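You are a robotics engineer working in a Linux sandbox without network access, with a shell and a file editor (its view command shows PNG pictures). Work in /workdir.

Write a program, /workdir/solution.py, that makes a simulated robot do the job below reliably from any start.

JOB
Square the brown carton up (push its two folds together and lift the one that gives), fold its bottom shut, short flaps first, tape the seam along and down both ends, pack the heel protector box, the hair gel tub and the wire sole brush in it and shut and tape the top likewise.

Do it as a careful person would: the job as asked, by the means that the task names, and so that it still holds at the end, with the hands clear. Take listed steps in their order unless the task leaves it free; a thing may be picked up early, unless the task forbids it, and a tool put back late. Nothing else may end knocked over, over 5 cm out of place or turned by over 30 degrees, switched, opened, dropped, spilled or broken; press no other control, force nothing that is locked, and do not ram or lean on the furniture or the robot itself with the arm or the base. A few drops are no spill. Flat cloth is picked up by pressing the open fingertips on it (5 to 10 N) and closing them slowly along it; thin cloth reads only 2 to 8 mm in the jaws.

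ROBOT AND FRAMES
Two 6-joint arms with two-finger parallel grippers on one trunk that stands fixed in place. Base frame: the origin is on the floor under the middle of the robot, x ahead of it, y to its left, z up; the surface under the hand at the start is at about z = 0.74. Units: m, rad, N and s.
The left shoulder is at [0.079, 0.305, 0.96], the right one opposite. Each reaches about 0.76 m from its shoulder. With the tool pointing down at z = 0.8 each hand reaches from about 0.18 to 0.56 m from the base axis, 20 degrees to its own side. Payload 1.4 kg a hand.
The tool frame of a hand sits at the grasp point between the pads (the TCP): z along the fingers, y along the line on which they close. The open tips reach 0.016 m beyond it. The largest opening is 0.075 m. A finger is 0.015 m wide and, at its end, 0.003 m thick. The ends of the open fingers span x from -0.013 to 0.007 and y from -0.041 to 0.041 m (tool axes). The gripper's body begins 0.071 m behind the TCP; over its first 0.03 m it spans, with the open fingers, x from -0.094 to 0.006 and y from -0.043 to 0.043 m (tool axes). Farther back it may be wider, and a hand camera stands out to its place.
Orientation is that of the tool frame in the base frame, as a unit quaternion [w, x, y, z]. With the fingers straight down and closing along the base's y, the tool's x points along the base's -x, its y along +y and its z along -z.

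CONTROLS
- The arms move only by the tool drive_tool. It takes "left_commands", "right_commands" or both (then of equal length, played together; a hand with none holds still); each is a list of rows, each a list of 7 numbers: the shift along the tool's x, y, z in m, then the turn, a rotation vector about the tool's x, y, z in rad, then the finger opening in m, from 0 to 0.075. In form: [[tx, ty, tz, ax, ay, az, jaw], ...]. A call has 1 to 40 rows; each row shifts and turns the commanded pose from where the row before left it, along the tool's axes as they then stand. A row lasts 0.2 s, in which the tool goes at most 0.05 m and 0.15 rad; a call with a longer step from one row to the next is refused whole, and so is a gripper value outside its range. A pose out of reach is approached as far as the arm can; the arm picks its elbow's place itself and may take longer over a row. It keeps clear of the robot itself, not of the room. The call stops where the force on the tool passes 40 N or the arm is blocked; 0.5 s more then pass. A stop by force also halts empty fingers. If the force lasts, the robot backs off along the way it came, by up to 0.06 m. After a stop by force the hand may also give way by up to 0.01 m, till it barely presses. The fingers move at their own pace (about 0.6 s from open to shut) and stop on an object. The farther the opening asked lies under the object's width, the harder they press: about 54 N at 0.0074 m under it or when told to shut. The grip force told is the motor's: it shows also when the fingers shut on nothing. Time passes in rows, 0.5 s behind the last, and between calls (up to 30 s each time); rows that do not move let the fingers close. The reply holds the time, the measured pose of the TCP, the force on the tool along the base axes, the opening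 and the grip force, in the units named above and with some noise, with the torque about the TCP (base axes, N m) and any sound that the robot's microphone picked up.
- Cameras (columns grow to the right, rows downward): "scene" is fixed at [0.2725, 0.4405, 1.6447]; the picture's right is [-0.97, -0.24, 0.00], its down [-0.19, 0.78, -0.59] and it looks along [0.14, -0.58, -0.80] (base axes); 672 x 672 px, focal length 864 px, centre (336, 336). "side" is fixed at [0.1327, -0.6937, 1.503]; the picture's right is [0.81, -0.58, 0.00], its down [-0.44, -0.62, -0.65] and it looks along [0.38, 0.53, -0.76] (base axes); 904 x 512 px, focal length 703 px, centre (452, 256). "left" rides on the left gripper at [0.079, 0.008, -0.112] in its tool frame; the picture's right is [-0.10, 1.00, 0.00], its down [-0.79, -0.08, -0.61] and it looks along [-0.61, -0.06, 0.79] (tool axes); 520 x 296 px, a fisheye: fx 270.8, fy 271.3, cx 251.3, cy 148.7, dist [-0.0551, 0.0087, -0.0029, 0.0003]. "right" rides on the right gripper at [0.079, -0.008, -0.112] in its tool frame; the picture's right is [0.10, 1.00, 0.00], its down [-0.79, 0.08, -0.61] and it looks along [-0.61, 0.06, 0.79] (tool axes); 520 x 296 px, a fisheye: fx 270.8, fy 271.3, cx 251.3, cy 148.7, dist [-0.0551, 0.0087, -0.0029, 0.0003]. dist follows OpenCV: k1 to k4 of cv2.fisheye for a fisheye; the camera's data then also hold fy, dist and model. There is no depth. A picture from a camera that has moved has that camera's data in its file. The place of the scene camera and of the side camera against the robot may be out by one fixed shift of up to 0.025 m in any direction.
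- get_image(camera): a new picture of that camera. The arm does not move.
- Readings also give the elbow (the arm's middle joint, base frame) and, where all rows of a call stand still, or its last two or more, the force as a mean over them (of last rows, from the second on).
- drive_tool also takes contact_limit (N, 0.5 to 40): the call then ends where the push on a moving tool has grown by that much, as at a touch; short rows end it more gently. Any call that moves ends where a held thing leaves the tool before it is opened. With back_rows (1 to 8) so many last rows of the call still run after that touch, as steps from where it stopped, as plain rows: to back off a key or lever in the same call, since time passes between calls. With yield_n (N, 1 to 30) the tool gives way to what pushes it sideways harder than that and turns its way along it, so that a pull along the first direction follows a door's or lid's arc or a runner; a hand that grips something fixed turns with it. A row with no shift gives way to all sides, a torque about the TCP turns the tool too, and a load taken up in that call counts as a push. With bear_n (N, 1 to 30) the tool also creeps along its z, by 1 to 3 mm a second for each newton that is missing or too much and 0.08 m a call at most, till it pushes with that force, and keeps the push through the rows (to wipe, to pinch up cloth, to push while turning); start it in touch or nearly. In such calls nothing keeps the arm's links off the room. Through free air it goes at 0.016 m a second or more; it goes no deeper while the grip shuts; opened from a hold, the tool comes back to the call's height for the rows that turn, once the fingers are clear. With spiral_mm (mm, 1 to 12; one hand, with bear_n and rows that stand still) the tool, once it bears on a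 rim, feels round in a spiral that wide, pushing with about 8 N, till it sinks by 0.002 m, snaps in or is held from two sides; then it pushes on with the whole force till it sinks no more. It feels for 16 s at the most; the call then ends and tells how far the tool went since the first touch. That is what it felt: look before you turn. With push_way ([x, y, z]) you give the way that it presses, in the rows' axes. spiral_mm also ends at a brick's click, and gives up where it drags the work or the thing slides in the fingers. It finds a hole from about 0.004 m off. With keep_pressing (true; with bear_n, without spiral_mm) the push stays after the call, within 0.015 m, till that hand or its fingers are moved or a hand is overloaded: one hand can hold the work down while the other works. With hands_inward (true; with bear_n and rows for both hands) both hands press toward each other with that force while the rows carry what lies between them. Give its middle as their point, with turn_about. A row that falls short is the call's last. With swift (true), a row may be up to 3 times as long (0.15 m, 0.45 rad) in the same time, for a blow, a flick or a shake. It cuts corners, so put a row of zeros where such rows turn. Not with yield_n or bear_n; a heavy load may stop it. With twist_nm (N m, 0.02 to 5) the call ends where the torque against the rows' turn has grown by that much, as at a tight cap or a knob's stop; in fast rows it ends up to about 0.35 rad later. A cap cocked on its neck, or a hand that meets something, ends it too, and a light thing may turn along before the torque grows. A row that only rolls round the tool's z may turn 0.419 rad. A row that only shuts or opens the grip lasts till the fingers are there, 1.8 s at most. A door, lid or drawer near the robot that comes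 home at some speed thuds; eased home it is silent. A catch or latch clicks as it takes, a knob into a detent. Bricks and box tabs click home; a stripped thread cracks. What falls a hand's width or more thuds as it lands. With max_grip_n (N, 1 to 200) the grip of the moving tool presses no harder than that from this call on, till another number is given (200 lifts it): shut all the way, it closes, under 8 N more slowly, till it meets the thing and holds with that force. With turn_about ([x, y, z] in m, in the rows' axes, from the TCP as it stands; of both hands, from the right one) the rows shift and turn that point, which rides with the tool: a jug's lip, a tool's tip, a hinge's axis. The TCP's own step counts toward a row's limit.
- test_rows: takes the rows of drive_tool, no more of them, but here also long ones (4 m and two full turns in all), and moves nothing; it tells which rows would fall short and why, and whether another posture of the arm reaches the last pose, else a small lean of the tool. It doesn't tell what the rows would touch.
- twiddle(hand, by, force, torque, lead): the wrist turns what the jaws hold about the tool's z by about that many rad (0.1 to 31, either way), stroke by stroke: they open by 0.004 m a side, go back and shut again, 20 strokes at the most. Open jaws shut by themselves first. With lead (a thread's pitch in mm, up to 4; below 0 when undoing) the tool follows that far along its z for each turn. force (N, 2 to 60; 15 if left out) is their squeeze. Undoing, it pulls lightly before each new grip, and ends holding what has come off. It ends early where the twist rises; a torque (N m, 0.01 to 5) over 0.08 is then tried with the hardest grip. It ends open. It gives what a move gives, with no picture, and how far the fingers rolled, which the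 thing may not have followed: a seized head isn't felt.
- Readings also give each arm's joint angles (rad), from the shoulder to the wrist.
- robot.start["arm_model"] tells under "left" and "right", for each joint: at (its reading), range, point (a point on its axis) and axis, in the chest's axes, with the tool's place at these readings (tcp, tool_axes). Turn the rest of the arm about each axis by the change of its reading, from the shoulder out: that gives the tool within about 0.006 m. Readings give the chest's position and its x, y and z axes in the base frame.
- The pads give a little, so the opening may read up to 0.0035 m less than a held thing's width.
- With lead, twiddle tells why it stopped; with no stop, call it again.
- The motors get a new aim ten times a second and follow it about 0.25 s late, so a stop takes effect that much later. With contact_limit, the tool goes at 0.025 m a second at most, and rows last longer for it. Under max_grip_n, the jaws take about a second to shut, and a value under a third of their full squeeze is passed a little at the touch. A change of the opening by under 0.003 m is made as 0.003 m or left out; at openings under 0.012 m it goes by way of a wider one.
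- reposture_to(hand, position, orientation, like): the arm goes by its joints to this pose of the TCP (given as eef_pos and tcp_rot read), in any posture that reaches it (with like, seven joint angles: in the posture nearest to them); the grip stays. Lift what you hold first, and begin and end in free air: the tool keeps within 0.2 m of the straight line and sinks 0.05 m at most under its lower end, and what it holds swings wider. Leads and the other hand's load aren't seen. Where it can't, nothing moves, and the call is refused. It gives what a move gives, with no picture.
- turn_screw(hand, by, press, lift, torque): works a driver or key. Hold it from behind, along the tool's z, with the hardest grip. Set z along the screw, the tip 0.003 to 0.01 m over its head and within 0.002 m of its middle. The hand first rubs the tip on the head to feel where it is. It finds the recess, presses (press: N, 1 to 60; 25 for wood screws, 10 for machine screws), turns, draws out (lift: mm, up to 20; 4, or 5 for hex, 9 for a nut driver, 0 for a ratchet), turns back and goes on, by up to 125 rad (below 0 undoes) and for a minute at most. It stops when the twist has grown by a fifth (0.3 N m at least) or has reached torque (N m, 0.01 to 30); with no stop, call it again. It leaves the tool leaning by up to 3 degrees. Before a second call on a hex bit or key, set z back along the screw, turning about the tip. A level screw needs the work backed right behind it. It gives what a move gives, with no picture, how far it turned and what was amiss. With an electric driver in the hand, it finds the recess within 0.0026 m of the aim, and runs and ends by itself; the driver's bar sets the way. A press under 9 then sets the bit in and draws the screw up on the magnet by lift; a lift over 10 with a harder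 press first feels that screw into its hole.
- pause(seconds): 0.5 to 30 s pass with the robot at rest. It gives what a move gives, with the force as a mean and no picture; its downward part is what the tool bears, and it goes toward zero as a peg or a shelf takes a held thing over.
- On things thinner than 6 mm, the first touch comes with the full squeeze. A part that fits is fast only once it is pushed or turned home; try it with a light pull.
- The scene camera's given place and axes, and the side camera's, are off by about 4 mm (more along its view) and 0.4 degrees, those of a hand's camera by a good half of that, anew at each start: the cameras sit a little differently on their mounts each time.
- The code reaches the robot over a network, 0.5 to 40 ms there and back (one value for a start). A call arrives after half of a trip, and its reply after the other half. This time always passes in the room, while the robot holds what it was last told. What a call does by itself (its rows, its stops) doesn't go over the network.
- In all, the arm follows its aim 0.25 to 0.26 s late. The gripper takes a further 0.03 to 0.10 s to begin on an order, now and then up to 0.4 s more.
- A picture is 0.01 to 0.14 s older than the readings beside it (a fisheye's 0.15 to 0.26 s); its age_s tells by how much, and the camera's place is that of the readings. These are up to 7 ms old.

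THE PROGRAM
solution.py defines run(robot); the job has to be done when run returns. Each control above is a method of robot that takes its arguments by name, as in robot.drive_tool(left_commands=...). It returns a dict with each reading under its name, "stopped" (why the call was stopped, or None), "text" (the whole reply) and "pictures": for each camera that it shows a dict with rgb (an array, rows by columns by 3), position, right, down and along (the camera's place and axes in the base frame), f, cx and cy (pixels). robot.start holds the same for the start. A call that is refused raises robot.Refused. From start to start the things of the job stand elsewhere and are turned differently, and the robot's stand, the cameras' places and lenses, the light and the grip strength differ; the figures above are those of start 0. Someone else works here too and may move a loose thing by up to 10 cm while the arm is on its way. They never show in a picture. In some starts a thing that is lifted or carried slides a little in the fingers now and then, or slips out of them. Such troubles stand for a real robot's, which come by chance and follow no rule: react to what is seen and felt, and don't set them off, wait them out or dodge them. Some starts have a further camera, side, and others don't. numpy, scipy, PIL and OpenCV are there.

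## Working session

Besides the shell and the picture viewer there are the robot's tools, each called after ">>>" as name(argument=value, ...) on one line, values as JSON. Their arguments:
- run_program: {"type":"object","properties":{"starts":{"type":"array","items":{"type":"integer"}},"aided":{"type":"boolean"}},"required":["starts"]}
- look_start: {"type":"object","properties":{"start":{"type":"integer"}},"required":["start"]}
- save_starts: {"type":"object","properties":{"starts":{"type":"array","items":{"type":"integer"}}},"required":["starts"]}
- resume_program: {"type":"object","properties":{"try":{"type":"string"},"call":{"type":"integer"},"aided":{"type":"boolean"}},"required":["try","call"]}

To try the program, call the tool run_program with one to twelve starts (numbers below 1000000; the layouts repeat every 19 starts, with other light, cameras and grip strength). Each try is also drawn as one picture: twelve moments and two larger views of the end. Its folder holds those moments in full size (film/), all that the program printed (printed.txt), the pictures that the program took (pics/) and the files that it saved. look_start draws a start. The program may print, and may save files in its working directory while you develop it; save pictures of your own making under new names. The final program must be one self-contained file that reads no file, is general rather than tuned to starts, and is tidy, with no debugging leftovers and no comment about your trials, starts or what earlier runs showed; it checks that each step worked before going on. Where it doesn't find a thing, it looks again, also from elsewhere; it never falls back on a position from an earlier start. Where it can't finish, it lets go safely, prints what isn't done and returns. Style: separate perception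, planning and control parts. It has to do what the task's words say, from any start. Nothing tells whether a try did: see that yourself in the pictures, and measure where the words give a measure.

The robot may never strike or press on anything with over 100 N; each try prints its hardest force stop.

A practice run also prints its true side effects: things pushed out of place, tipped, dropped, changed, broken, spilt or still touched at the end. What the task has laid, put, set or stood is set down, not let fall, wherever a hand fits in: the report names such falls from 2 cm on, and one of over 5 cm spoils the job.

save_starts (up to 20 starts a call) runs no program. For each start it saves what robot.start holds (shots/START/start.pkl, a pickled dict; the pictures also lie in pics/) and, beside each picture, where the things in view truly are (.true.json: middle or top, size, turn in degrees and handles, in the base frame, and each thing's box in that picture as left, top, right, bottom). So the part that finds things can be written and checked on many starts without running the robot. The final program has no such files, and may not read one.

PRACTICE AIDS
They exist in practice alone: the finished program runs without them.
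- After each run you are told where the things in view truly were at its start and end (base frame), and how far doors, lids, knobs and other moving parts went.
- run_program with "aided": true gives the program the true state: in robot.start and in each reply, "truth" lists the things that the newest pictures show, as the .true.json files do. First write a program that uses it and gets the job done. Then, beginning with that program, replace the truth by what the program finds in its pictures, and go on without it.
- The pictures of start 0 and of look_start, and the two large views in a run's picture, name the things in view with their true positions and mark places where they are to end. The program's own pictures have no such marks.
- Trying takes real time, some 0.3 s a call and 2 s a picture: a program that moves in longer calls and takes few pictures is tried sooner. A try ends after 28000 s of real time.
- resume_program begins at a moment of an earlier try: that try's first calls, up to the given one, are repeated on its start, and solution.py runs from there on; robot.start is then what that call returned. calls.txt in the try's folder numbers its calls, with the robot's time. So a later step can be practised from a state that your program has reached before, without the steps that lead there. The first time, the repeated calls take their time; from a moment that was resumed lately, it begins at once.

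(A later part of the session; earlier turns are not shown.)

```bash
cd /workdir; cat src/a_geom.py src/b0_camera.py src/b1_things.py
```

```text
import math

import cv2
import numpy as np
from scipy import ndimage, optimize
from scipy.spatial.transform import Rotation

# =============================================================================
# Geometry
# =============================================================================

X, Y, Z = np.eye(3)
DEG = math.pi / 180


def vec(*v):
    return np.array(v, float)


def unit(v):
    v = np.asarray(v, float)
    return v / np.linalg.norm(v, axis=-1, keepdims=True)


def wrap(a):
    return (a + math.pi) % (2 * math.pi) - math.pi


def rot(turn):
    """The matrix of a rotation vector, or a stack of them."""
    turn = np.asarray(turn, float)
    if turn.ndim == 1:
        return cv2.Rodrigues(turn)[0]
    return Rotation.from_rotvec(turn.reshape(-1, 3)).as_matrix().reshape(*turn.shape, 3)


def rotvec(R):
    return Rotation.from_matrix(R).as_rotvec()


def pose(p=(0, 0, 0), R=np.eye(3)):
    p = np.asarray(p, float)
    T = np.zeros(np.broadcast_shapes(p.shape[:-1], R.shape[:-2]) + (4, 4))
    T[..., :3, :3], T[..., :3, 3], T[..., 3, 3] = R, p, 1
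    return T


def inverse(T):
    R = np.swapaxes(T[..., :3, :3], -1, -2)
    return pose(-(R @ T[..., :3, 3:])[..., 0], R)


def apply(T, points):
    """Points moved by a pose; a stack of poses gives a stack of results."""
    points = np.asarray(points, float)
    shift = T[..., :3, 3] if points.ndim == 1 else T[..., None, :3, 3]
    return points @ np.swapaxes(T[..., :3, :3], -1, -2) + shift


def shifted(T, shift):
    return pose(T[..., :3, 3] + shift, T[..., :3, :3])


def turn_about(point, turn):
    R = rot(turn)
    return pose(point - R @ point, R)


def blend(A, B, s):
    turn = rotvec(A[:3, :3].T @ B[:3, :3])
    return pose((1 - s) * A[:3, 3] + s * B[:3, 3], A[:3, :3] @ rot(s * turn))


def gap(A, B):
    """Distance and angle between two poses."""
    return (float(np.linalg.norm(A[:3, 3] - B[:3, 3])),
            float(np.linalg.norm(rotvec(A[:3, :3].T @ B[:3, :3]))))


def yaw_of(T):
    return math.atan2(T[1, 0], T[0, 0])


def axes(z, y):
    """Tool axes with the fingers along z, closing along y as nearly as can be."""
    z = unit(z)
    x = unit(np.cross(y, z))
    return np.stack(np.broadcast_arrays(x, np.cross(z, x), z), -1)


def hand(yaw=0.0, pitch=0.0, lean=0.0):
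    """Fingers down, facing yaw; then their tips swung forward (pitch) and to the left (lean)."""
    return rot(Z * yaw) @ rot(X * lean) @ rot(-Y * pitch) @ np.diag([-1.0, 1.0, -1.0])


class Kinematics:
    """Closed-form model of one arm, with the measures that the robot tells."""

    def __init__(self, model, chest):
        used = [0, 1, 3, 4, 5, 6]
        self.at = np.array(model["at"])[used]
        self.limits = np.array(model["range"])[used]
        self.points = np.array(model["point"])[used] + chest
        self.axes = np.array([unit(a) for a in np.array(model["axis"])[used]])
        self.twists = np.zeros((6, 4, 4))
        self.twists[:, :3, :3] = np.cross(np.eye(3), self.axes[:, None])
        self.twists[:, :3, 3] = np.cross(self.points, self.axes)
        self.home = pose(np.array(model["tcp"]) + chest,
                         Rotation.from_matrix(np.array(model["tool_axes"]).T).as_matrix())
        base, shoulder, elbow, wrist, _, roll = self.points
        along = self.home[:3, 2]
        centre = roll + along * ((self.points[4] - roll) @ along)
        self.centre = apply(inverse(self.home), centre)
        self.base = base
        self.shoulder = (np.linalg.norm((shoulder - base)[:2]), shoulder[2])
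        self.links = [np.linalg.norm(b - a) for a, b in ((shoulder, elbow), (elbow, wrist), (wrist, centre))]
        self.signs, self.zero = np.ones(6), np.zeros(6)
        angles = self._angles(self.home)[0]
        for i in range(6):
            moved = self.forward(self.at + 0.05 * np.eye(6)[i])
            self.signs[i] = np.sign(self._angles(moved)[0][i] - angles[i])
        self.zero = self.at - self.signs * angles

    def frames(self, q):
        """The rigid motion of every link away from the posture of the model."""
        turns = (q - self.at)[..., None, None]
        steps = np.eye(4) + np.sin(turns) * self.twists + (1 - np.cos(turns)) * (self.twists @ self.twists)
        for i in range(1, 6):
            steps[..., i, :, :] = steps[..., i - 1, :, :] @ steps[..., i, :, :]
        return steps

    def forward(self, q):
        return self.frames(q)[..., -1, :, :] @ self.home

    def jacobian(self, q, point):
        """Six columns: how a point on the tool shifts (top) and the tool turns (bottom) with each joint."""
        frames = self.frames(q)
        axis = (frames[..., :3, :3] @ self.axes[:, :, None])[..., 0]
        on_axis = (frames[..., :3, :3] @ self.points[:, :, None])[..., 0] + frames[..., :3, 3]
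        return np.swapaxes(np.concatenate([np.cross(axis, point[..., None, :] - on_axis), axis], -1), -1, -2)

    def _angles(self, T):
        """Angles of the links in the arm's plane, and how much stretch is left (m)."""
        centre = apply(T, self.centre) - self.base * vec(1, 1, 0)
        heading = np.arctan2(centre[..., 1], centre[..., 0])
        local = rot(-heading[..., None] * Z) @ T[..., :3, :3]
        x, z = local[..., 0], local[..., 2]
        third = np.arctan2(z[..., 0], z[..., 2]) % (2 * math.pi)
        swing = np.arcsin(np.clip(z[..., 1], -1, 1))
        normal = np.cos(third)[..., None] * X - np.sin(third)[..., None] * Z
        roll = np.arctan2((np.cross(normal, x) * z).sum(-1), (normal * x).sum(-1))
        a, b, c = self.links
        r = np.hypot(centre[..., 0], centre[..., 1]) - self.shoulder[0] - c * np.sin(third)
        h = centre[..., 2] - self.shoulder[1] - c * np.cos(third)
        d = np.hypot(r, h)
        bend = np.arccos(np.clip((d * d - a * a - b * b) / (2 * a * b), -1, 1))
        first = np.arctan2(r, h) - np.arctan2(b * np.sin(bend), a + b * np.cos(bend))
        return np.stack([heading, first, bend, wrap(third - first - bend), swing, roll], -1), a + b - d

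    def joints(self, T):
        return self.zero + self.signs * self._angles(T)[0]

    def slack(self, q):
        """How far (rad) a posture is from the nearest joint limit, or from a straight elbow."""
        return np.minimum(np.minimum(q - self.limits[:, 0], self.limits[:, 1] - q).min(-1), q[..., 2] - 0.3)

    def margin(self, T):
        """The slack at a tool pose; below 0 the pose is out of reach."""
        angles, stretch = self._angles(T)
        return np.minimum(self.slack(self.zero + self.signs * angles), 50 * stretch - 0.1)


# =============================================================================
# Perception
# =============================================================================

class View:
    """One picture with the camera that took it."""

    def __init__(self, picture, name=""):
        self.name = name
        self.rgb = np.ascontiguousarray(picture["rgb"])
        self.height, self.width = self.rgb.shape[:2]
        turn = np.column_stack([picture["right"], picture["down"], picture["along"]])
        self.pose = pose(picture["position"], Rotation.from_matrix(turn).as_matrix())
        self.focal = vec(picture["f"], picture.get("fy", picture["f"]))
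        self.centre = vec(picture["cx"], picture["cy"]) - 0.5
        self.dist = np.array(picture["dist"]) if picture.get("model") == "fisheye" else None

    @property
    def place(self):
        return self.pose[:3, 3]

    def _bent(self, angle):
        a2 = angle * angle
        k = self.dist
        return angle * (1 + a2 * (k[0] + a2 * (k[1] + a2 * (k[2] + a2 * k[3]))))

    def project(self, points):
        p = (np.asarray(points, float) - self.place) @ self.pose[:3, :3]
        if self.dist is None:
            return p[..., :2] / np.maximum(p[..., 2:], 1e-6) * self.focal + self.centre
        r = np.maximum(np.linalg.norm(p[..., :2], axis=-1, keepdims=True), 1e-9)
        angle = np.minimum(np.arctan2(r, p[..., 2:]), 1.7)
        return p[..., :2] / r * self._bent(angle) * self.focal + self.centre

    def rays(self, pixels):
        d = (np.asarray(pixels, float) - self.centre) / self.focal
        if self.dist is None:
            p = np.concatenate([d, np.ones_like(d[..., :1])], -1)
            p /= np.linalg.norm(p, axis=-1, keepdims=True)
        else:
            r = np.maximum(np.linalg.norm(d, axis=-1, keepdims=True), 1e-9)
            angle = r.copy()
            for _ in range(8):
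                angle = angle + (r - self._bent(angle))
            p = np.concatenate([d / r * np.sin(angle), np.cos(angle)], -1)
        return p @ self.pose[:3, :3].T

    def on_level(self, pixels, z):
        """Where the pixels' rays meet the level plane at that height."""
        d = self.rays(pixels)
        return self.place + d * ((z - self.place[2]) / np.minimum(d[..., 2:], -1e-6))

    def inside(self, pixels, border=0):
        return ((pixels[..., 0] >= border) & (pixels[..., 0] <= self.width - 1 - border)
                & (pixels[..., 1] >= border) & (pixels[..., 1] <= self.height - 1 - border))

    def sample(self, image, points):
        """The image's values at a two-dimensional array of points in space."""
        pixels = np.clip(self.project(points), -9, 4000).astype(np.float32)
        return cv2.remap(image, pixels[..., 0], pixels[..., 1], cv2.INTER_LINEAR)


TABLE = 0.74
RIGHT, FAR, LEFT, NEAR = range(4)


class Block:
    """A box that the arms keep clear of."""

    def __init__(self, frame, size):
        self.frame, self.half = frame, np.asarray(size, float) / 2


TABLE_TOP = Block(pose((0.73, 0, TABLE - 0.05)), (1.0, 2.4, 0.1))


class Carton:
    """The carton: origin in its middle, x along the long walls, z from the bottom to the top.

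    Sides 0 to 3 face +x, +y, -x and -y. The ends are -1 (bottom) and 1 (top). The skew is how far the short walls
    are from square, and a flap's angle counts inward from the plane of its wall.
    """

    LENGTH, WIDTH, CARD, FLAP = 0.2, 0.13, 0.0036, 0.066
    HINGE = (0.0443, 0.0482)  # from the middle to the flaps of a short and of a long wall

    def __init__(self, frame, skew=0.0, flaps=None):
        self.frame, self.skew = frame, skew
        self.flaps = {end: np.zeros(4) if flaps is None else np.array(flaps[end], float) for end in (-1, 1)}

    def moved(self, frame):
        return Carton(frame, self.skew, self.flaps)

    def folded(self, angles):
        """The same carton with some of the flaps at its +z end, by side, at other angles."""
        other = self.moved(self.frame)
        for side, angle in angles.items():
            other.flaps[1][side] = angle
        return other

    @classmethod
    def lying(cls, x, y, yaw, skew=0.0):
        """The carton on its near wall, whose middle is at x and y, with the +z end to the right of its x."""
        turn = rot(Z * yaw) @ rot(X * math.pi / 2)
        middle = vec(math.sin(skew), math.cos(skew), 0) * cls.WIDTH / 2 + Y * cls.CARD
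        return cls(pose(vec(x, y, TABLE) + turn @ middle, turn), skew)

    def standing(self, x, y, yaw):
        """The same carton stood on its -z end."""
        shut = self.flaps[-1][FAR] > 45 * DEG
        return self.moved(pose((x, y, TABLE + self.HINGE[1] + (self.CARD if shut else self.FLAP)), rot(Z * yaw)))

    def flipped(self):
        """The same carton with the names of its two ends exchanged."""
        flaps = {end: self.flaps[-end][[RIGHT, NEAR, LEFT, FAR]] for end in (-1, 1)}
        return Carton(self.frame @ pose(R=rot(X * math.pi)), -self.skew, flaps)

    @property
    def foot(self):
        """Of a lying carton: x, y and yaw of the wall that it lies on."""
        return (*self.wall(NEAR)[:2, 3], yaw_of(self.frame))

    def span(self, side):
        return self.LENGTH if side % 2 else self.WIDTH

    def wall(self, side, end=1):
        """A wall's frame: origin in the middle of its inner face, y outward, z toward that end."""
        sin, cos = math.sin(self.skew), math.cos(self.skew)
        sign = 1 if side < 2 else -1
        middle, out = (vec(sin, cos, 0) * self.WIDTH / 2, Y) if side % 2 else (X * self.LENGTH / 2, vec(cos, -sin, 0))
        return self.frame @ pose(sign * middle, axes(Z * end, sign * out))

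    def flap(self, side, end, angle=None):
        """A flap's frame: origin in the middle of its hinge, y outward, z toward its free edge."""
        angle = self.flaps[end][side] if angle is None else angle
        return self.wall(side, end) @ pose(Z * self.HINGE[side % 2], rot(X * angle))

    def panels(self):
        """The walls (side, 0) and the flaps (side, end) as blocks."""
        out = {}
        for side in range(4):
            out[side, 0] = Block(self.wall(side) @ pose(Y * self.CARD / 2),
                                 (self.span(side), self.CARD, 2 * self.HINGE[side % 2]))
            for end in (-1, 1):
                out[side, end] = Block(self.flap(side, end) @ pose((0, self.CARD / 2, self.FLAP / 2)),
                                       (self.span(side) - 0.005, self.CARD, self.FLAP))
        return out
```

```bash
cd /workdir; cat src/b8_space.py src/b9_plans.py
```

```text
# =============================================================================
# Planning: the room that the arms need
# =============================================================================

class Body:
    """The links and the hand of one arm as balls: rows of x, y, z and radius."""

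    UPRIGHT = vec(0, 0, math.pi / 2, 0, math.pi / 2, 0)
    # Link, and the ball's place ahead of and above the shoulder in the upright posture.
    LINKS = [(0, 0, 0, 0.05), (1, 0, 0.09, 0.04), (1, 0, 0.18, 0.04), (1, 0, 0.264, 0.052), (2, 0.05, 0.315, 0.048),
             (2, 0.11, 0.324, 0.036), (2, 0.155, 0.324, 0.036), (2, 0.2, 0.324, 0.036), (2, 0.245, 0.324, 0.046),
             (3, 0.315, 0.372, 0.038), (4, 0.319, 0.324, 0.038)]
    PALM = ([(-0.044, 0, -0.128, 0.033), (0.08, 0, -0.114, 0.018), (0.045, 0, -0.12, 0.008), (0.015, 0, -0.125, 0.008)]
            + [(x, y, -0.084, 0.019) for x in (-0.077, -0.044, -0.011) for y in (-0.026, 0, 0.026)])
    FINGER = np.array([(-0.003, 0.002, 0.011, 0.005), (-0.004, 0.003, 0.0, 0.007), (-0.008, 0.005, -0.015, 0.009),
                       (-0.009, 0.007, -0.033, 0.011), (-0.026, 0.007, -0.036, 0.011), (-0.012, 0.009, -0.056, 0.013),
                       (-0.04, 0.009, -0.056, 0.013), (-0.068, 0.009, -0.06, 0.013)])
    ENDS = 8  # so many of the last balls are the slim ends of the two fingers
    GUARD = vec(*[0.008] * 9, 0.026, 0.01)  # the robot keeps its links so much farther from the other arm

    def __init__(self, kin):
        self.kin = kin
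        back = [inverse(T) for T in kin.frames(self.UPRIGHT)]
        shoulder = apply(inverse(back[0]), kin.points[1])
        self.owner = [link[0] for link in self.LINKS]
        self.centres = np.array([(*apply(back[i], shoulder + vec(x, 0, z)), 1) for i, x, z, _ in self.LINKS])
        self.radii = [link[3] for link in self.LINKS]

    def hand(self, jaw):
        fingers = np.stack([(self.FINGER + vec(0, jaw / 2, 0, 0)) * vec(1, s, 1, 1) for s in (1, -1)], 1)
        return np.vstack([self.PALM, fingers[::-1].reshape(-1, 4)])

    def balls(self, q, held):
        """The arm's balls in a posture, followed by those that ride on the tool."""
        frames = self.kin.frames(q)
        links = (frames[..., self.owner, :, :] @ self.centres[:, :, None])[..., 0]
        links[..., 3] = self.radii
        return np.concatenate([links, placed(frames[..., -1, :, :] @ self.kin.home, held)], -2)


def placed(T, balls):
    balls = np.asarray(balls, float).reshape(-1, 4)
    centres = apply(T, balls[:, :3])
    return np.concatenate([centres, np.broadcast_to(balls[:, 3:], centres.shape[:-1] + (1,))], -1)


def guarded(balls):
    """An arm's balls as large as the other arm has to take them."""
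    balls = balls.copy()
    balls[..., :len(Body.GUARD), 3] += Body.GUARD
    return balls


def apart(a, b):
    """The least distance between two sets of balls."""
    p, q = a[..., :3], b[..., :3]
    squares = (p * p).sum(-1)[..., None] + (q * q).sum(-1)[..., None, :] - 2 * p @ np.swapaxes(q, -1, -2)
    return (np.sqrt(np.maximum(squares, 0)) - a[..., :, None, 3] - b[..., None, :, 3]).min((-1, -2))


class Obstacles:
    """Blocks to keep clear of, blocks that the fingertips may touch, and perhaps the other arm's balls."""

    ARM_GAP = 0.006

    def __init__(self, blocks, balls=None, touched=()):
        self.count = len(blocks)
        blocks = [*blocks, *touched]
        back = inverse(np.array([b.frame for b in blocks]))
        self.turns, self.shifts = back[:, :3, :3].reshape(-1, 3).T, back[:, :3, 3].ravel()
        self.halves = np.array([b.half for b in blocks]).ravel()
        self.balls = balls

    def distances(self, balls):
        """Rows for the balls, columns for the blocks."""
        d = np.abs(balls[..., :3] @ self.turns + self.shifts) - self.halves
        x, y, z = d[..., 0::3], d[..., 1::3], d[..., 2::3]
        outside = np.sqrt(np.maximum(x, 0) ** 2 + np.maximum(y, 0) ** 2 + np.maximum(z, 0) ** 2)
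        d = outside + np.minimum(np.maximum(np.maximum(x, y), z), 0) - balls[..., 3:]
        d[..., -Body.ENDS:, self.count:] = np.inf
        return d

    def room(self, balls):
        room = self.distances(balls).min((-1, -2))
        return room if self.balls is None else np.minimum(room, apart(guarded(balls), self.balls) - self.ARM_GAP)


def find_route(body, held, obstacles, start, goal, wanted=0.03):
    """Postures that lead from one posture to another with room to spare, or None."""
    kin = body.kin
    low, high = np.minimum(kin.limits[:, 0] + 0.1, np.minimum(start, goal)), np.maximum(kin.limits[:, 1] - 0.1, np.maximum(start, goal))
    low[2] = min(0.5, start[2], goal[2])
    weights = vec(0.45, 0.45, 0.35, 0.2, 0.17, 0.08)
    ends = [(q, obstacles.room(body.balls(q, held)) - 0.002) for q in (start, goal)]
    rng = np.random.default_rng(0)

    def length(a, b):
        return np.linalg.norm((a - b) * weights, axis=-1)

    def fits(q):
        need = min(wanted, *(room + 0.15 * length(q, end) for end, room in ends))
        balls = body.balls(q, held)
        return obstacles.room(balls) >= need and np.linalg.norm(balls[len(body.LINKS) - 1, :2] - kin.base[:2]) > 0.1

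    def clear(a, b):
        count = math.ceil(length(a, b) / 0.012)
        return all(fits(a + (b - a) * k / count) for k in rng.permutation(count) + 1)

    def chain(tree, i):
        return [] if i is None else chain(tree, tree[1][i]) + [tree[0][i]]

    if clear(start, goal):
        return [start, goal]
    trees = [([start], [None]), ([goal], [None])]
    for attempt in range(1500):
        (nodes, parents), (others, _) = trees[attempt % 2], trees[1 - attempt % 2]
        spread = 0.25 + attempt / 1000
        target = np.clip(start + rng.uniform(-0.1, 1.1) * (goal - start) + rng.normal(0, spread, 6), low, high)
        near = int(length(np.array(nodes), target).argmin())
        q = nodes[near] + (target - nodes[near]) * min(1.0, rng.uniform(0.04, 0.2) / max(length(nodes[near], target), 1e-9))
        if not clear(nodes[near], q):
            continue
        nodes.append(q)
        parents.append(near)
        meet = int(length(np.array(others), q).argmin())
        if clear(q, others[meet]):
            i, j = (len(nodes) - 1, meet) if attempt % 2 == 0 else (meet, len(nodes) - 1)
            route = chain(trees[0], i) + chain(trees[1], j)[::-1]
            break
    else:
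        return None
    for _ in range(40):
        i, j = sorted(rng.integers(0, len(route) - 1, 2))
        a, b = (route[k] + rng.uniform() * (route[k + 1] - route[k]) for k in (i, j))
        if i < j and clear(a, b):
            route = route[:i + 1] + [a, b] + route[j + 1:]
    short = [0]
    while short[-1] < len(route) - 1:
        short.append(next(k for k in range(len(route) - 1, short[-1], -1)
                          if k == short[-1] + 1 or clear(route[short[-1]], route[k])))
    return [route[k] for k in short]


# =============================================================================
# Planning: how to hold the hand
# =============================================================================

def spread_turns():
    """Tool axes spread evenly over all ways in which the fingers point down or level."""
    out = []
    for slant in np.arange(0, 100, 9) * DEG:
        for heading in np.linspace(0, 2 * math.pi, max(1, round(36 * math.sin(slant))), endpoint=False):
            lean = rot(vec(math.sin(heading), -math.cos(heading), 0) * slant)
            out += [lean @ hand(roll) for roll in np.arange(-180, 180, 15) * DEG]
    return np.array(out)


TURNS = spread_turns()
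TIP = vec(-0.003, 0, 0.016)  # the middle of the ends of the fingers
OPEN, SHUT = 0.075, 0.0
CLASP, CLASP_JAW = 12.0, 0.05  # the push and the opening with which two hands hold the carton between them
ALL = object()


def turns_about(y, slants=np.arange(-90, 91, 5) * DEG):
    """Tool axes for fingers that close along a level line, either way round."""
    return np.concatenate([rot(np.outer(slants, y)) @ axes(-Z, y * sign) for sign in (1, -1)])


def touching(point, normal, turns, jaw=0.0):
    """Tool poses whose fingertips just touch a face over one of its points."""
    proud = np.abs(normal @ turns)[..., :2] @ vec(0.007, jaw / 2 + 0.003)
    return pose(point + proud[..., None] * normal - turns @ TIP, turns)


class Stage:
    """One moment of a move: the poses to choose from, the push to exert and what stands round the arm."""

    def __init__(self, poses, space, push=np.zeros(3)):
        self.poses, self.space, self.push = poses, space, push


def choose(arm, stages, jaw, cost=0.0, least=0.0):
    """The pick among the stages' poses that leaves most reach and room, as a path; None where there is none."""
    margin = np.min([arm.kin.margin(s.poses) for s in stages], 0)
    able = np.flatnonzero((margin > 0.05) & np.isfinite(cost))
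    if not len(able):
        return None
    margin = np.min([arm.margin(s.poses[able], s.push) for s in stages], 0)
    score = np.where(margin > 0.05, 3 * np.minimum(margin, 0.3), -np.inf) - np.broadcast_to(cost, len(stages[0].poses))[able]
    order = np.argsort(-score)[:1200]
    able, score, held = able[order], score[order], arm.held(jaw)
    room = np.min([s.space.room(arm.body.balls(arm.kin.joints(s.poses[able]), held)) for s in stages], 0)
    score = np.where(room >= least, score + 75 * np.minimum(room, 0.02), -np.inf)
    best = int(score.argmax())
    arm.note = (round(float(margin[order][best]), 2), round(float(room[best]), 4), round(float(room.max()), 4))
    return [(s.poses[able[best]], s.push) for s in stages] if np.isfinite(score[best]) else None


def around(blocks, carton=None, touched=(), balls=None):
    """The blocks, the table and the carton as obstacles; the fingertips may touch the table and the panels named."""
    panels = carton.panels() if carton else {}
    touched = panels if touched is ALL else touched
    return Obstacles([*blocks, *(b for k, b in panels.items() if k not in touched)], balls,
                     [TABLE_TOP, *(panels[k] for k in touched)])


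def each(choices, turns):
    """Every one of the choices with every one of the turns, as two arrays of equal length."""
    choices = np.asarray(choices, float)
    return np.repeat(choices, len(turns), 0), np.tile(turns, (len(choices), 1, 1))


def balls_along(arm, path, jaw):
    return [arm.balls(T, jaw) for T, _ in path]


# =============================================================================
# Planning: squaring the carton and moving it
# =============================================================================

SQUEEZES = np.array([(2, 8), (3, 16), (5, 24), (9, 24), (14, 24), (20, 22), (28, 18), (38, 14), (50, 11), (65, 9), (80, 8),
                     (95, 7), (105, 6)]) * (DEG, 1)  # opening of the sleeve, and the push between its folds
OVERBEND = np.array([105, 115, 125, 135, 141]) * DEG


def plan_slide(left, right, sheet, goal, blocks):
    """Paths for two fingertips that press on the flat carton and drag it to another place."""
    spots = np.array([(x, 0.007, z) for x in (-0.13, -0.065, 0, 0.065, 0.13) for z in (-0.085, 0, 0.085)])
    places = [sheet.moved(blend(sheet.frame, goal.frame, s)) for s in np.linspace(0, 1, 5)]
    paths, pivot = {}, None
    for arm, outward in ((left, Y), (right, -Y)):
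        spot, turns = each(spots, TURNS[TURNS[:, 2, 2] < -0.6][::3])
        cost = 1.0 + turns[:, 2, 2] - 4 * (spot @ (sheet.frame[:3, :3] + goal.frame[:3, :3]).T) @ outward
        if pivot is not None:
            cost = np.where(np.linalg.norm(spot - pivot, axis=1) > 0.16, cost, np.inf)
        others = balls_along(left, paths[left], SHUT) if paths else [None] * 9
        moments = [(places[0], 0.035, 0), (places[0], 0, 0), *((c, 0, 8) for c in places), (goal, 0, 0), (goal, 0.035, 0)]
        paths[arm] = choose(arm, [Stage(touching(apply(c.frame, spot) + Z * h, Z, turns), around(blocks, c, ALL, balls), -Z * push)
                                  for (c, h, push), balls in zip(moments, others)], SHUT, cost, 0.004)
        if paths[arm] is None:
            return None
        pivot = apply(inverse(sheet.frame), apply(paths[arm][1][0], TIP))
    return paths


def plan_squeeze(left, right, sheet, blocks, gauge, room=0.0, lean=30 * DEG):
    """Paths that push the folds together: the left fingertip stays on the table and the right one lifts its fold.

    A fold gives only if it is pushed at the height of its crease. Both hands lean outward with one finger on the table,
    so that the edge of the other finger is at that height; gauge is the opening of the right hand for this. The right
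    one goes on alone till the sleeve is bent so far over that it springs back to square, and then lets it come up.
    """
    u = sheet.frame[:3, 0]
    v = np.cross(Z, u)
    near_fold = vec(*sheet.foot[:2], TABLE + Carton.CARD) - u * Carton.LENGTH / 2
    signs = np.array([1, -1])

    def wall(opening):
        return u * math.cos(opening) + Z * math.sin(opening)

    def diagonal(opening):
        return u * Carton.LENGTH + wall(opening) * Carton.WIDTH

    def stage(edge, slant, jaw, opening, push):
        turns = rot(v * slant) @ axes(-Z, np.outer(signs, u))
        to_edge = TIP - np.sign(slant) * np.outer(signs, Y) * (jaw / 2 + 0.003)
        sleeve = Carton.lying(*sheet.foot, math.pi / 2 - opening)
        return Stage(pose(edge - (turns @ to_edge[..., None])[..., 0], turns), around(blocks, sleeve, ALL), push)

    def far_stage(opening, push, offset=0.0):
        slant = np.interp(opening, (50 * DEG, 135 * DEG), (35 * DEG, 12 * DEG))
        return stage(near_fold + diagonal(opening) + offset, slant, gauge, opening, push)

    flat = SQUEEZES[0, 0]
    stages = [stage(near_fold + Z * h - u * 0.016, -lean, SHUT, flat, -Z * push) for h, push in ((0.04, 0), (0, 3))]
    stages += [stage(near_fold, -lean, SHUT, min(a, 85 * DEG), unit(diagonal(a)) @ u * u * push - Z * 3) for a, push in SQUEEZES]
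    near = choose(left, stages, SHUT, 0.0, room)
    stages = [far_stage(flat, -Z * push, Z * h + u * 0.016) for h, push in ((0.04, 0), (0, 3))]
    stages += [far_stage(a, -unit(diagonal(a)) * push - Z * 3 * (a == flat)) for a, push in SQUEEZES]
    stages += [far_stage(a, -wall(a) * 6 + np.cross(wall(a), v) * 4.5) for a in OVERBEND]
    stages += [far_stage(a * DEG, -wall(a * DEG) * push, Z * h) for a, push, h in ((120, 3, 0), (100, 1, 0.003), (85, 0, 0.01))]
    far = choose(right, stages, gauge, 0.0, room)
    return None if near is None or far is None else {left: near, right: far}


def plan_carry(left, right, carton, goal, blocks):
    """Paths for two hands that clasp the carton by its end walls, lift it, turn it and set it down."""
    tipping = carton.frame[2, 2] * goal[2, 2] < 0.5 and abs(carton.frame[2, 2] - goal[2, 2]) > 0.5
    level = TABLE + 0.155 if tipping else carton.frame[2, 3] + 0.025
    lifted = [shifted(T, Z * (level - T[2, 3])) for T in (carton.frame, goal)]
    places = [carton.frame, *(blend(*lifted, s) for s in np.linspace(0, 1, 7)), shifted(goal, -Z * 0.004)]
    moments = [(places[0], 0.025, 0), (places[0], 0, 0), *((T, 0, CLASP) for T in places), (places[-1], 0, 0), (goal, 0.025, 0)]
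    paths = {}
    for arm, side in ((left, LEFT), (right, RIGHT)):
        wall = inverse(carton.frame) @ carton.wall(side)
        out = wall[:3, 1]
        turns = np.array([rot(out * roll) @ axes(-out, Z) @ rot(Y * tilt)
                          for roll in np.arange(0, 360, 10) * DEG for tilt in np.arange(-60, 61, 6) * DEG])
        grips = touching(apply(wall, Y * Carton.CARD), out, turns, CLASP_JAW)
        stages = [Stage(T @ shifted(grips, out * off), around(blocks, carton.moved(T), [(side, 0)]), -T[:3, :3] @ out * push)
                  for T, off, push in moments]
        paths[arm] = choose(arm, stages, CLASP_JAW, 0.0, 0.002)
        if paths[arm] is None:
            return None
    return paths
```

```bash
cd /workdir; cat src/c_control.py src/dbg.py
```

```text
# =============================================================================
# Control
# =============================================================================

ROW_TIME, MAX_ROWS = 0.2, 40
SIDES = ("left", "right")
STIFFNESS = vec(80, 80, 80, 10, 10, 10)  # N m per rad, from the shoulder to the wrist
LEVERS = vec(0.5, 0.5, 0.35, 0.25, 0.19, 0.06)  # about how far the fingertips are from each joint's axis
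FINGERTIP = vec(0, 0, 0.016)
NO_FORCE = np.zeros(3)


class Trouble(Exception):
    """A step that did not work."""


class Arm:
    """One arm: its model, its last reading, the pose aimed at and the pose that it was told for that."""

    def __init__(self, side, reading, model):
        self.side = side
        self.kin = Kinematics(model[side], np.array(reading["chest position"]))
        self.body = Body(self.kin)
        self.read(reading)
        self.aim, self.told = self.pose.copy(), self.pose.copy()
        self.push, self.point = NO_FORCE, FINGERTIP  # the force that this point of the tool is to exert
        self.weight, self.weight_at = 0.0, vec(0, 0, 0)  # what the hand carries
        self.cargo = np.zeros((0, 4))
        self.trim = np.zeros(6)  # what is added to the joints against friction and unforeseen loads
        self.jaw = OPEN if self.width > OPEN - 0.003 else self.width

    def read(self, reading):
        w, x, y, z = reading[self.side + "_tcp_rot"]
        self.pose = pose(reading[self.side + "_eef_pos"], Rotation.from_quat([x, y, z, w]).as_matrix())
        self.force = np.array(reading.get(self.side + "_mean force", reading[self.side + "_ft_force"]))
        self.moment = np.array(reading[self.side + "_moment"])
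        self.width = reading[self.side + "_grip_width"]
        self.q = np.array(reading[self.side + "_joint angles"])[[0, 1, 3, 4, 5, 6]]

    @property
    def lag(self):
        """From where the working point is to where it is aimed, leaving out the way in which it pushes."""
        lag = apply(self.aim, self.point) - apply(self.pose, self.point)
        return lag - self.push * (self.push @ lag) / max(self.push @ self.push, 1e-9)

    def give(self, T, push):
        """The posture at a pose, and how far its soft joints give way under the load and the push."""
        q = self.kin.joints(T)
        torque = sum((force[..., None, :] @ self.kin.jacobian(q, apply(T, point))[..., :3, :])[..., 0, :]
                     for point, force in ((self.point, push), (self.weight_at, Z * self.weight)))
        return q, torque / STIFFNESS

    def loaded(self, T, push):
        """The pose to tell so that the soft arm stands at T while it bears its load and pushes."""
        q, give = self.give(T, push)
        return self.kin.forward(q + give + self.trim) @ inverse(self.kin.forward(q)) @ T

    def retrim(self, most):
        """Make up for what the arm trails behind its aim, with about so many newtons at most."""
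        limit = most * LEVERS / STIFFNESS
        wanted = shifted(self.aim, apply(self.pose, self.point) + self.lag - apply(self.aim, self.point))
        self.trim = np.clip(self.trim + 0.8 * (self.kin.joints(wanted) - self.kin.joints(self.pose)), -limit, limit)

    def margin(self, T, push=NO_FORCE):
        """How far (rad) the arm stays from its limits at a pose, and at the pose that it is told for that."""
        q, give = self.give(T, push)
        return np.minimum(self.kin.margin(T), self.kin.slack(q + give))

    def held(self, jaw=None):
        """The balls that ride on the tool: its cargo, then the hand."""
        return np.vstack([self.cargo, self.body.hand(max(self.jaw, self.width) if jaw is None else jaw)])

    def balls(self, T=None, jaw=None):
        """The room that the arm takes from the other one."""
        return guarded(self.body.balls(self.kin.joints(self.aim if T is None else T), self.held(jaw)))


class Rig:
    """The robot, driven by tool poses in the base frame. A stage is a pose, or a pose and a push."""

    def __init__(self, robot, model=None):
        self.robot = robot
        self.left, self.right = self.arms = [Arm(s, robot.start, model or robot.start["arm_model"]) for s in SIDES]
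        self.reply = robot.start

    def note(self, reply):
        self.reply = reply
        for arm in self.arms:
            arm.read(reply)
        return reply

    def follow(self, paths, jaws=None, speed=0.15, spin=0.6, **options):
        """Lead the arms through their lists of stages, in step. Returns why it stopped early, or None."""
        jaws = jaws or {}
        arms = [a for a in self.arms if a in paths or a in jaws]
        steps = {a: [(a.aim, a.push, a.told)] for a in arms}
        for i in range(max([len(p) for p in paths.values()] + [1])):
            goals = {}
            for a in arms:
                stage = paths[a][min(i, len(paths[a]) - 1)] if a in paths else (a.aim, a.push)
                aim, push = stage if isinstance(stage, tuple) else (stage, NO_FORCE)
                goals[a] = (aim, push, a.loaded(aim, push) if a in paths else a.told)
            gaps = [gap(steps[a][-1][2], goals[a][2]) for a in arms]
            count = max(1, *(math.ceil(max(d / speed, r / spin) / ROW_TIME - 1e-6) for d, r in gaps))
            for a in arms:
                start, goal = steps[a][-1], goals[a]
                steps[a] += [(blend(start[0], goal[0], s), (1 - s) * start[1] + s * goal[1], blend(start[2], goal[2], s))
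                             for s in np.arange(1, count + 1) / count]
        for a in arms:
            a.jaw = float(np.clip(jaws.get(a, a.jaw), SHUT, OPEN))
        for first in range(0, len(steps[arms[0]]) - 1, MAX_ROWS):
            parts = {a: steps[a][first:first + MAX_ROWS + 1] for a in arms}
            rows = {a.side + "_commands": [self._row(A[2], B[2], a.jaw) for A, B in zip(p, p[1:])]
                    for a, p in parts.items()}
            reply = self.note(self.robot.drive_tool(**rows, **options))
            stopped = reply["stopped"] or ("out of reach" if "out of reach" in reply["text"] else None)
            for a in arms:
                a.aim, a.push, a.told = (a.pose.copy(), NO_FORCE, a.pose.copy()) if stopped else parts[a][-1]
                a.trim = a.trim * (not stopped)
            if stopped:
                return stopped
        return None

    @staticmethod
    def _row(A, B, jaw):
        step = inverse(A) @ B
        return [float(v) for v in (*step[:3, 3], *rotvec(step[:3, :3]), jaw)]

    def move(self, arm, *path, jaw=None, **options):
        return self.follow({arm: list(path)}, {} if jaw is None else {arm: jaw}, **options)

    def other(self, arm):
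        return self.right if arm is self.left else self.left

    def travel(self, arm, goal, blocks, jaw=None, speed=0.24):
        """Take an arm through free air to a pose, round the blocks and the other arm."""
        arm.trim = np.zeros(6)
        held = arm.held(None if jaw is None else max(jaw, arm.width))
        route = find_route(arm.body, held, Obstacles(blocks, self.other(arm).balls()),
                           arm.kin.joints(arm.aim), arm.kin.joints(goal))
        if route is None:
            raise Trouble("the %s arm has no free way" % arm.side)
        path = []
        for a, b in zip(route, route[1:]):
            count = max(1, math.ceil(np.abs(b - a).max() / 0.02))
            path += [arm.kin.forward(a + (b - a) * k / count) for k in range(1, count + 1)]
        rows = [arm.aim]
        for T, ahead in zip(path, path[1:]):
            far, turn = gap(rows[-1], ahead)
            if max(far / speed, turn / 0.7) > 0.9 * ROW_TIME:
                rows.append(T)
        return self.move(arm, *rows[1:], goal, jaw=jaw, speed=speed, spin=0.7)

    def reposture(self, arm, goal):
        """Go to a pose by the joints; this also ties the robot's commanded pose to the one on record."""
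        told = arm.loaded(goal, NO_FORCE)
        x, y, z, w = Rotation.from_matrix(told[:3, :3]).as_quat()
        self.note(self.robot.reposture_to(hand=arm.side, position=told[:3, 3].tolist(), orientation=[w, x, y, z]))
        arm.aim, arm.push, arm.told = goal, NO_FORCE, told

    def creep(self, paths, most=10.0, jaws=None, near=0.005, tries=3, speed=0.06, **options):
        """Lead the arms through their stages, catching up at each, so that they keep to the way against resistance."""
        for i in range(max(len(p) for p in paths.values())):
            for _ in range(tries):
                stopped = self.follow({a: [p[min(i, len(p) - 1)]] for a, p in paths.items()},
                                      {a: j[i] for a, j in (jaws or {}).items()}, speed=speed, **options)
                if stopped:
                    return stopped
                for a in paths:
                    a.retrim(most)
                if all(np.linalg.norm(a.lag) < near for a in paths):
                    break
        return None

    def settle(self, arm, rounds=2):
        """Take out what the soft arm trails behind its aim in free air."""
        for _ in range(rounds):
            if max(np.multiply(gap(arm.pose, arm.aim), (1, 0.1))) < 0.002:
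                break
            arm.retrim(8.0)
            self.move(arm, arm.aim)

    def grip(self, arm, jaw, **options):
        return self.follow({}, {arm: jaw}, **options)

    def rest(self, seconds=0.5):
        self.note(self.robot.pause(seconds=seconds))


# ---- development helpers
import pickle, sys, os, json
np.set_printoptions(precision=4, suppress=True, linewidth=200)
MEM={}
import io
class _P(pickle.Pickler):
    def persistent_id(s,o): return o.__name__ if isinstance(o,type) and globals().get(o.__name__) is o and o.__module__==__name__ else None
    def reducer_override(s,o):
        if type(o).__module__==__name__ and not isinstance(o,type) and hasattr(o,'__dict__') and not callable(o): return (object.__new__,(type(o),),o.__dict__)
        return NotImplemented
class _U(pickle.Unpickler):
    def persistent_load(s,n): return globals()[n]
def pdump(o,f):
    with open(f,'wb') as h: _P(h).dump(o)
def pload(f):
    with open(f,'rb') as h: return _U(h).load()
def _key(r):
    return '/workdir/states/'+'_'.join(str(v) for v in [r['time_s'],*r['left_eef_pos'],*r['right_eef_pos']])+'.pkl'
def mark(rig,tag=''):
    """remember the bookkeeping so that a try can be resumed here"""
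    rig.rest(); MEM['n']=rig.robot.n
    pdump(dict(arms=[{k:v for k,v in a.__dict__.items() if k not in ('kin','body','pose','force','moment','width','q')} for a in rig.arms],mem=MEM),_key(rig.reply))
    print('MARK',tag,'t',rig.reply['time_s'],'call',rig.robot.n)
class Counter:
    def __init__(s,r): s._r=r; s.n=0; s.start=r.start; s.Refused=r.Refused
    def __getattr__(s,k):
        f=getattr(s._r,k)
        def g(**kw):
            s.n+=1
            return f(**kw)
        return g
def get_rig(robot):
    robot=Counter(robot)
    rig=Rig(robot, robot.start.get('arm_model') or pickle.load(open('/workdir/shots/0/start.pkl','rb'))['arm_model'])
    r=robot.start; now=np.array([r['time_s'],*r['left_eef_pos'],*r['right_eef_pos']])
    cand=sorted((np.linalg.norm((np.array(f[:-4].split('_'),float)-now)*([0.002]+[1]*6)),-os.path.getmtime('/workdir/states/'+f),f) for f in os.listdir('/workdir/states'))
    if r['time_s']>0: print('resume at',now,'nearest',cand[0][0])
    if r['time_s']>0 and cand[0][0]<0.03:
        d=pload('/workdir/states/'+cand[0][2])
        if 'arms' in d:
            for a,v in zip(rig.arms,d['arms']): a.__dict__.update(v)
        else:
            for a,t,j in zip(rig.arms,d['told'],d['jaw']): a.told=t; a.aim=t; a.jaw=j
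        MEM.update(d['mem']); robot.n=MEM.get('n',0)
    return rig
def tip_pose(p,R):
    return pose(np.array(p)-0.016*R[:,2],R)
def flat_frame(th):
    c=th['brown carton']
    return pose([c['centre'][0],c['centre'][1],0.74],rot(Z*c['yaw']*DEG))
def things(reply):
    t=reply.get('truth')
    if t is None: return {}
    if isinstance(t,dict): t=t.get('things',t)
    return {x['name']:x for x in t}
def tr(rig, names=None):
    th=things(rig.reply)
    out=[]
    c=th.get('brown carton')
    w=th.get('brown carton left wall') or th.get('brown carton right wall')
    if w and w['now']>60: out.append(box_str(th))
    elif c: out.append(f"C{c['centre']} y{c['yaw']:.0f} t{c['tilt']}".replace(', ',' '))
    g=lambda n: f"{th['brown carton '+n]['now']:.0f}" if 'brown carton '+n in th else '?'
    if th:
        out.append('W '+g('left wall')+' '+g('right wall'))
        for e in ('bottom','top'): out.append(e[0]+' '+' '.join(g(f'{s} {e} flap') for s in ('left','right','front','back')))
    for n in names or []:
        if n in th: out.append(f"{n.split()[-1]} {th[n]['centre']} y{th[n]['yaw']} t{th[n].get('tilt')}".replace(', ',' '))
    return '|'.join(out)
def I(v,k=1): return '('+' '.join(f'{x*k:.0f}' for x in v)+')'
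def st(rig, tag, arms=None, names=None):
    s=f"[{tag}] "
    for a in (rig.arms if arms is None else arms):
        d=a.pose[:3,3]-a.aim[:3,3]
        s+=f"{a.side[0].upper()}{I(a.pose[:3,3],1000)} lag{I(d,1000)} F{I(a.force)} "
    extra=''
    print(s+tr(rig,names), ('STOP '+str(rig.reply['stopped'])[:80]) if rig.reply.get('stopped') else '', extra or '')
_n=[0]
def snap(rig, tag, *cams):
    for c in cams:
        r=rig.robot.get_image(camera=c)
        if 'truth' in r: rig.reply=dict(rig.reply, truth=r['truth'])
        p=r['pictures'][c]
        _n[0]+=1
        cv2.imwrite(f"s{_n[0]:03d}_{tag}_{c}.png", p['rgb'][:,:,::-1])
        pickle.dump(dict(pic=p, truth=things(r), q={a.side:a.q for a in rig.arms}, pose={a.side:a.pose for a in rig.arms}), open(f"s{_n[0]:03d}_{tag}_{c}.pkl",'wb'))

LOG=[]
_follow=Rig.follow
def _logged(self,*a,**k):
    for arm,p in a[0].items():
        m=min(arm.kin.margin(arm.loaded(*(s if isinstance(s,tuple) else (s,NO_FORCE)))) for s in p)
        if m<0.01: print('!!MARGIN',arm.side,round(m,3))
    r=_follow(self,*a,**k)
    extra=[l for l in self.reply['text'].split('\n') if not l.startswith(('time_s','left_','right_','chest','left joints allow','right joints allow'))]
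    if extra: print('  <'+' | '.join(extra)[:200].replace('heard: ','')+'>',end='')
    LOG.append(dict(t=self.reply['time_s'],stop=r,truth=things(self.reply),**{x.side:dict(told=x.told.copy(),aim=x.aim.copy(),text=self.reply['text'],pose=x.pose.copy(),q=x.q.copy(),F=x.force.copy(),M=x.moment.copy(),w=x.width) for x in self.arms}))
    with open('log.pkl','ab') as f: pickle.dump(LOG[-1],f)
    return r
Rig.follow=_logged
def load_log(d):
    out=[]
    with open(d+'/log.pkl','rb') as f:
        while True:
            try: out.append(pickle.load(f))
            except EOFError: return out

def true_carton(th):
    NAMES={0:'right',1:'front',2:'left',3:'back'}
    g=lambda n: th.get('brown carton'+n)
    w=g(' left wall') or g(' right wall')
    ang=w['now'] if w else 180-g(' back wall')['now'] if g(' back wall') else 90
    c=Carton(np.eye(4),(ang-90)*DEG); A=[];B=[]
    for s,n in NAMES.items():
        t=g('' if n=='front' else f' {n} wall')
        if t: A.append(apply(c.wall(s),[0,0.0018,0])); B.append(t['centre'])
        for e,en in ((-1,'bottom'),(1,'top')):
            t=g(f' {n} {en} flap')
            if t: A.append(c.flap(s,e)[:3,3]); B.append(t['pivot']); c.flaps[e][s]=t['now']*DEG
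    A=np.array(A);B=np.array(B)
    if len(A)<3: return None
    R=Rotation.align_vectors(B-B.mean(0),A-A.mean(0))[0].as_matrix()
    c.frame=pose(B.mean(0)-R@A.mean(0),R)
    return c
def box_str(th):
    c=true_carton(th)
    return '?' if c is None else f"box{I(c.frame[:3,3],1000)} yaw{yaw_of(c.frame)/DEG:.0f} up{I(c.frame[:3,2],100)}"
def true_blocks(th, carton=True, skip=()):
    out=[]
    for n,t in th.items():
        if 'size' in t and 'centre' in t and not n.startswith('brown') and n not in skip:
            out.append(Block(pose(t['centre'],rot(Z*t['yaw']*DEG)),t['size']))
    if carton and true_carton(th): out+=list(true_carton(th).panels().values())
    return out
def see(rig,cams=('scene','side')):
    """merge what the fixed cameras truly show into MEM['th']"""
    th={k:v for k,v in MEM.get('th',{}).items() if not k.startswith('brown')}
    for c in cams:
        try: th.update(things(rig.robot.get_image(camera=c)))
        except rig.robot.Refused: pass
    MEM['th']=th; rig.reply=dict(rig.reply,truth=list(th.values()))
    return th
def why(arm,stages,jaw,k=3):
    """which stage, ball and block bind the best reachable candidates"""
    m=np.min([arm.margin(s.poses,s.push) for s in stages],0); ok=np.flatnonzero(m>0.05)
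    if not len(ok): print('no reach; best',m.max(),[round(float(arm.margin(s.poses,s.push).max()),2) for s in stages]); return
    B=[arm.body.balls(arm.kin.joints(s.poses[ok]),arm.held(jaw)) for s in stages]
    room=np.array([s.space.room(b) for s,b in zip(stages,B)])
    for j in np.argsort(-room.min(0))[:k]:
        i=room[:,j].argmin(); d=stages[i].space.distances(B[i][j]); w=np.unravel_index(d.argmin(),d.shape)
        print(' z',I(stages[i].poses[ok[j]][:3,2],100),'x',I(stages[i].poses[ok[j]][:3,0],100),'rooms',I(room[:,j],1000),'ball,block',int(w[0]),int(w[1]),I([d.min()],1000))

def named_like(c,R):
    z180=lambda c: Carton(c.frame@pose(R=rot(Z*math.pi)),c.skew,{e:np.roll(c.flaps[e],2) for e in (-1,1)})
    return max((c,c.flipped(),z180(c),z180(c.flipped())),key=lambda k:np.trace(k.frame[:3,:3].T@R))
def true_sheet(th):
    F=flat_frame(th); return Carton.lying(F[0,3],F[1,3],yaw_of(F),88*DEG)
def cs(c): return f"c{I(c.frame[:3,3],1000)} yaw{yaw_of(c.frame)/DEG:.0f} z{I(c.frame[:3,2],100)} sk{c.skew/DEG:.0f} +{I(c.flaps[1]/DEG)} -{I(c.flaps[-1]/DEG)}"

class TrueEye:
    """stands in for perception while the steps are developed"""
    def __init__(s,rig):
        s.rig=rig; s.carton=None; s.th={}
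        if 'eye' in MEM: s.__dict__.update(MEM['eye'])
        else: s.th.update(things(rig.robot.start))
    def save(s): MEM['eye']={k:v for k,v in s.__dict__.items() if k!='rig'}
    def look(s,cams=('scene','side')):
        th={}
        for c in cams:
            try: th.update(things(s.rig.robot.get_image(camera=c)))
            except s.rig.robot.Refused: pass
        old=s.carton; s.th={k:v for k,v in s.th.items() if not k.startswith('brown')}; s.th.update(th)
        c=true_carton(th)
        if c is not None:
            if old is None: old=true_sheet(th)
            s.carton=named_like(c,old.frame[:3,:3])
        s.save(); return s.carton
    def blocks(s,skip=()): return true_blocks(s.th,False,skip)
```

```bash
cd /workdir; cat exp/s1.py; cat exp/s2.py; cat tools/mk.sh tools/lib.py tools/layouts.py
```

```text
def go(rig,eye,paths,jaw):
    for a,p in paths.items(): rig.travel(a,p[0][0],[TABLE_TOP]+eye.blocks()+list(eye.carton.panels().values()),jaw=jaw)
    for a in paths: rig.settle(a)
def cut(paths,i,j=None): return {a:p[i:j] for a,p in paths.items()}
def run(robot):
    rig=get_rig(robot); L,R=rig.arms; eye=TrueEye(rig); c=eye.look(); print(cs(c))
    for k in range(3):
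        x,y,yaw=c.foot
        if math.hypot(x-0.42,y+0.2)<0.015 and abs(yaw+100*DEG)<5*DEG: break
        g=Carton.lying(0.42,-0.2,yaw+np.clip(-100*DEG-yaw,-1,1),88*DEG)
        p=plan_slide(L,R,c,g,eye.blocks()); go(rig,eye,p,SHUT)
        rig.follow(cut(p,1,3),speed=0.06); rig.follow(cut(p,3,6),speed=0.06); rig.creep(cut(p,6,7),most=8); rig.follow(cut(p,7),speed=0.08)
        c=eye.look(); print('goal',I(g.foot[:2],1000),round(g.foot[2]/DEG),'now',I(c.foot[:2],1000),round(c.foot[2]/DEG))
    p=plan_squeeze(L,R,c,eye.blocks()); print(L.note,R.note); go(rig,eye,p,SHUT); mark(rig)
    def show(tag):
        c=eye.look(('scene',)); print(tag,f'open {90-c.skew/DEG:.0f} tilt {c.frame[2,0]/DEG:.0f} AB {np.linalg.norm(apply(L.pose,TIP)-apply(R.pose,TIP))*1000:.0f} L',I(apply(L.pose,TIP)-apply(L.aim,TIP),1000),I(L.force),'R',I(apply(R.pose,TIP)-apply(R.aim,TIP),1000),I(R.force),I(c.foot[:2],1000),round(c.foot[2]/DEG))
    for i in range(1,15): rig.follow(cut(p,i,i+1),speed=0.06); show(i)
    mark(rig)
    rig.move(R,p[R][15]); rig.move(L,(L.aim,NO_FORCE),shifted(p[L][0][0],-c.frame[:3,0]*0.06+Z*0.03),speed=0.1); show('L off')
    for s in p[R][16:]: rig.move(R,s,speed=0.06); show('o')
    rig.move(R,shifted(R.aim,Z*0.04+c.frame[:3,0]*0.02)); rig.rest(3); show('end'); mark(rig)
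def cut(paths,i,j=None): return {a:p[i:j] for a,p in paths.items()}
def run(robot):
    global OVERBEND,SQUEEZES; OVERBEND=OVERBEND[:0]; rig=get_rig(robot); L,R=rig.arms; eye=TrueEye(rig); c=eye.look()
    def W(): 
        th=things(rig.robot.get_image(camera='left')); w=th.get('brown carton left wall'); return w['now'] if w else -1
    for lean,g in ((30,0.0),(30,0.004),(22,0.006),(22,0.0),(38,0.006),(38,0.0),(15,0.006),(30,0.007),(26,0.004)):
        p=plan_squeeze(L,R,c,eye.blocks(),g,-0.02,lean*DEG)
        if p is None: print('none',L.note,R.note); continue
        rig.follow(cut(p,0,1),{L:SHUT,R:g},speed=0.1); rig.settle(L); rig.settle(R)
        rig.follow(cut(p,1,3),speed=0.06); zs=I([(apply(a.pose,TIP)-apply(a.aim,TIP))[2] for a in (L,R)],1000); w0=R.width
        out=[]
        for i in (3,4,5,6): rig.follow(cut(p,i,i+1),speed=0.06); out.append(W())
        rig.follow({a:[q[3],q[2][0],q[1][0],q[0]] for a,q in p.items()},speed=0.08); c=eye.look(('scene',))
        print(lean,g,'z',zs,'w',w0,out,'after',round(90-c.skew/DEG,1),I(c.foot[:2],1000),round(c.foot[2]/DEG))
        if c.skew<87.5*DEG:
            T=touching(apply(c.frame,[0.03,0.008,0]),Z,R.aim[:3,:3]); rig.move(R,shifted(T,Z*0.04),(T,-Z*8),shifted(T,Z*0.04)); c=eye.look(('scene',)); print('   flat',round(90-c.skew/DEG,1))
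        c=Carton.lying(*c.foot,88*DEG)
#!/bin/bash
# usage: mk.sh exp/foo.py  -> builds an experiment as solution.py
cd /workdir
cat $(ls src/[a-c]_*.py src/[a-c][0-9]_*.py 2>/dev/null | sort) src/dbg.py "$@" > solution.py
python3 -m py_compile solution.py
import glob as _g
for _f in sorted(_g.glob('/workdir/src/[a-d]*_*.py'))+['/workdir/src/dbg.py']:
    exec(compile(open(_f).read(),_f,'exec'))
def start(i): return pickle.load(open(f'/workdir/shots/{i}/start.pkl','rb'))
_s=start(0)
KIN={s:Kinematics(_s['arm_model'][s],np.array(_s['chest position'])) for s in SIDES}
BODY={s:Body(KIN[s]) for s in SIDES}
exec(open('/workdir/tools/lib.py').read())
import glob
def truth(i):
    th={}
    for f in sorted(glob.glob(f'/workdir/shots/{i}/pics/*.true.json')):
        d=json.load(open(f)); d=d.get('things',d) if isinstance(d,dict) else d
        th.update({t['name']:t for t in d})
    return th
if __name__=='__main__':
    S=300; tiles=[]
    for i in range(19):
        th=truth(i); im=np.full((230,400,3),255,np.uint8)
        px=lambda p:(int(150-p[1]*S+0),int(225-(p[0]-0.2)*S))
        def rect(c,s,yaw,col):
            R=rot(Z*yaw*DEG)[:2,:2]; P=[px(np.array(c[:2])+R@(np.array(k)*s[:2]/2)) for k in ((1,1),(1,-1),(-1,-1),(-1,1))]
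            cv2.polylines(im,[np.array(P)],True,col,1,cv2.LINE_AA)
        for x in (0.25,0.4,0.6): cv2.line(im,px((x,0.5)),px((x,-0.9)),(220,220,220))
        for y in (0.3,0,-0.3): cv2.line(im,px((0.2,y)),px((0.9,y)),(220,220,220))
        for n,t in th.items():
            if n=='brown carton':
                F=flat_frame(th); rect(apply(F,[0.065,0,0]),np.array([0.33,0.228]),t['yaw'],(0,90,160)); cv2.circle(im,px(apply(F,[0,-0.08,0])),3,(0,90,160),-1)
            elif not n.startswith('brown') and 'size' in t: rect(t['centre'],np.array(t['size']),t['yaw'],(0,0,200) if 'gun' in n else (0,0,0))
        cv2.putText(im,str(i),(4,16),0,0.6,(0,0,0),1); cv2.rectangle(im,(0,0),(399,229),(0,0,0)); tiles.append(im)
        if i<2: print([(n,t.get('size')) for n,t in th.items() if not n.startswith('brown')])
    tiles.append(tiles[0]*0)
    cv2.imwrite('/workdir/tmp/a.png',np.vstack([np.hstack(tiles[k:k+4]) for k in range(0,20,4)]))
```

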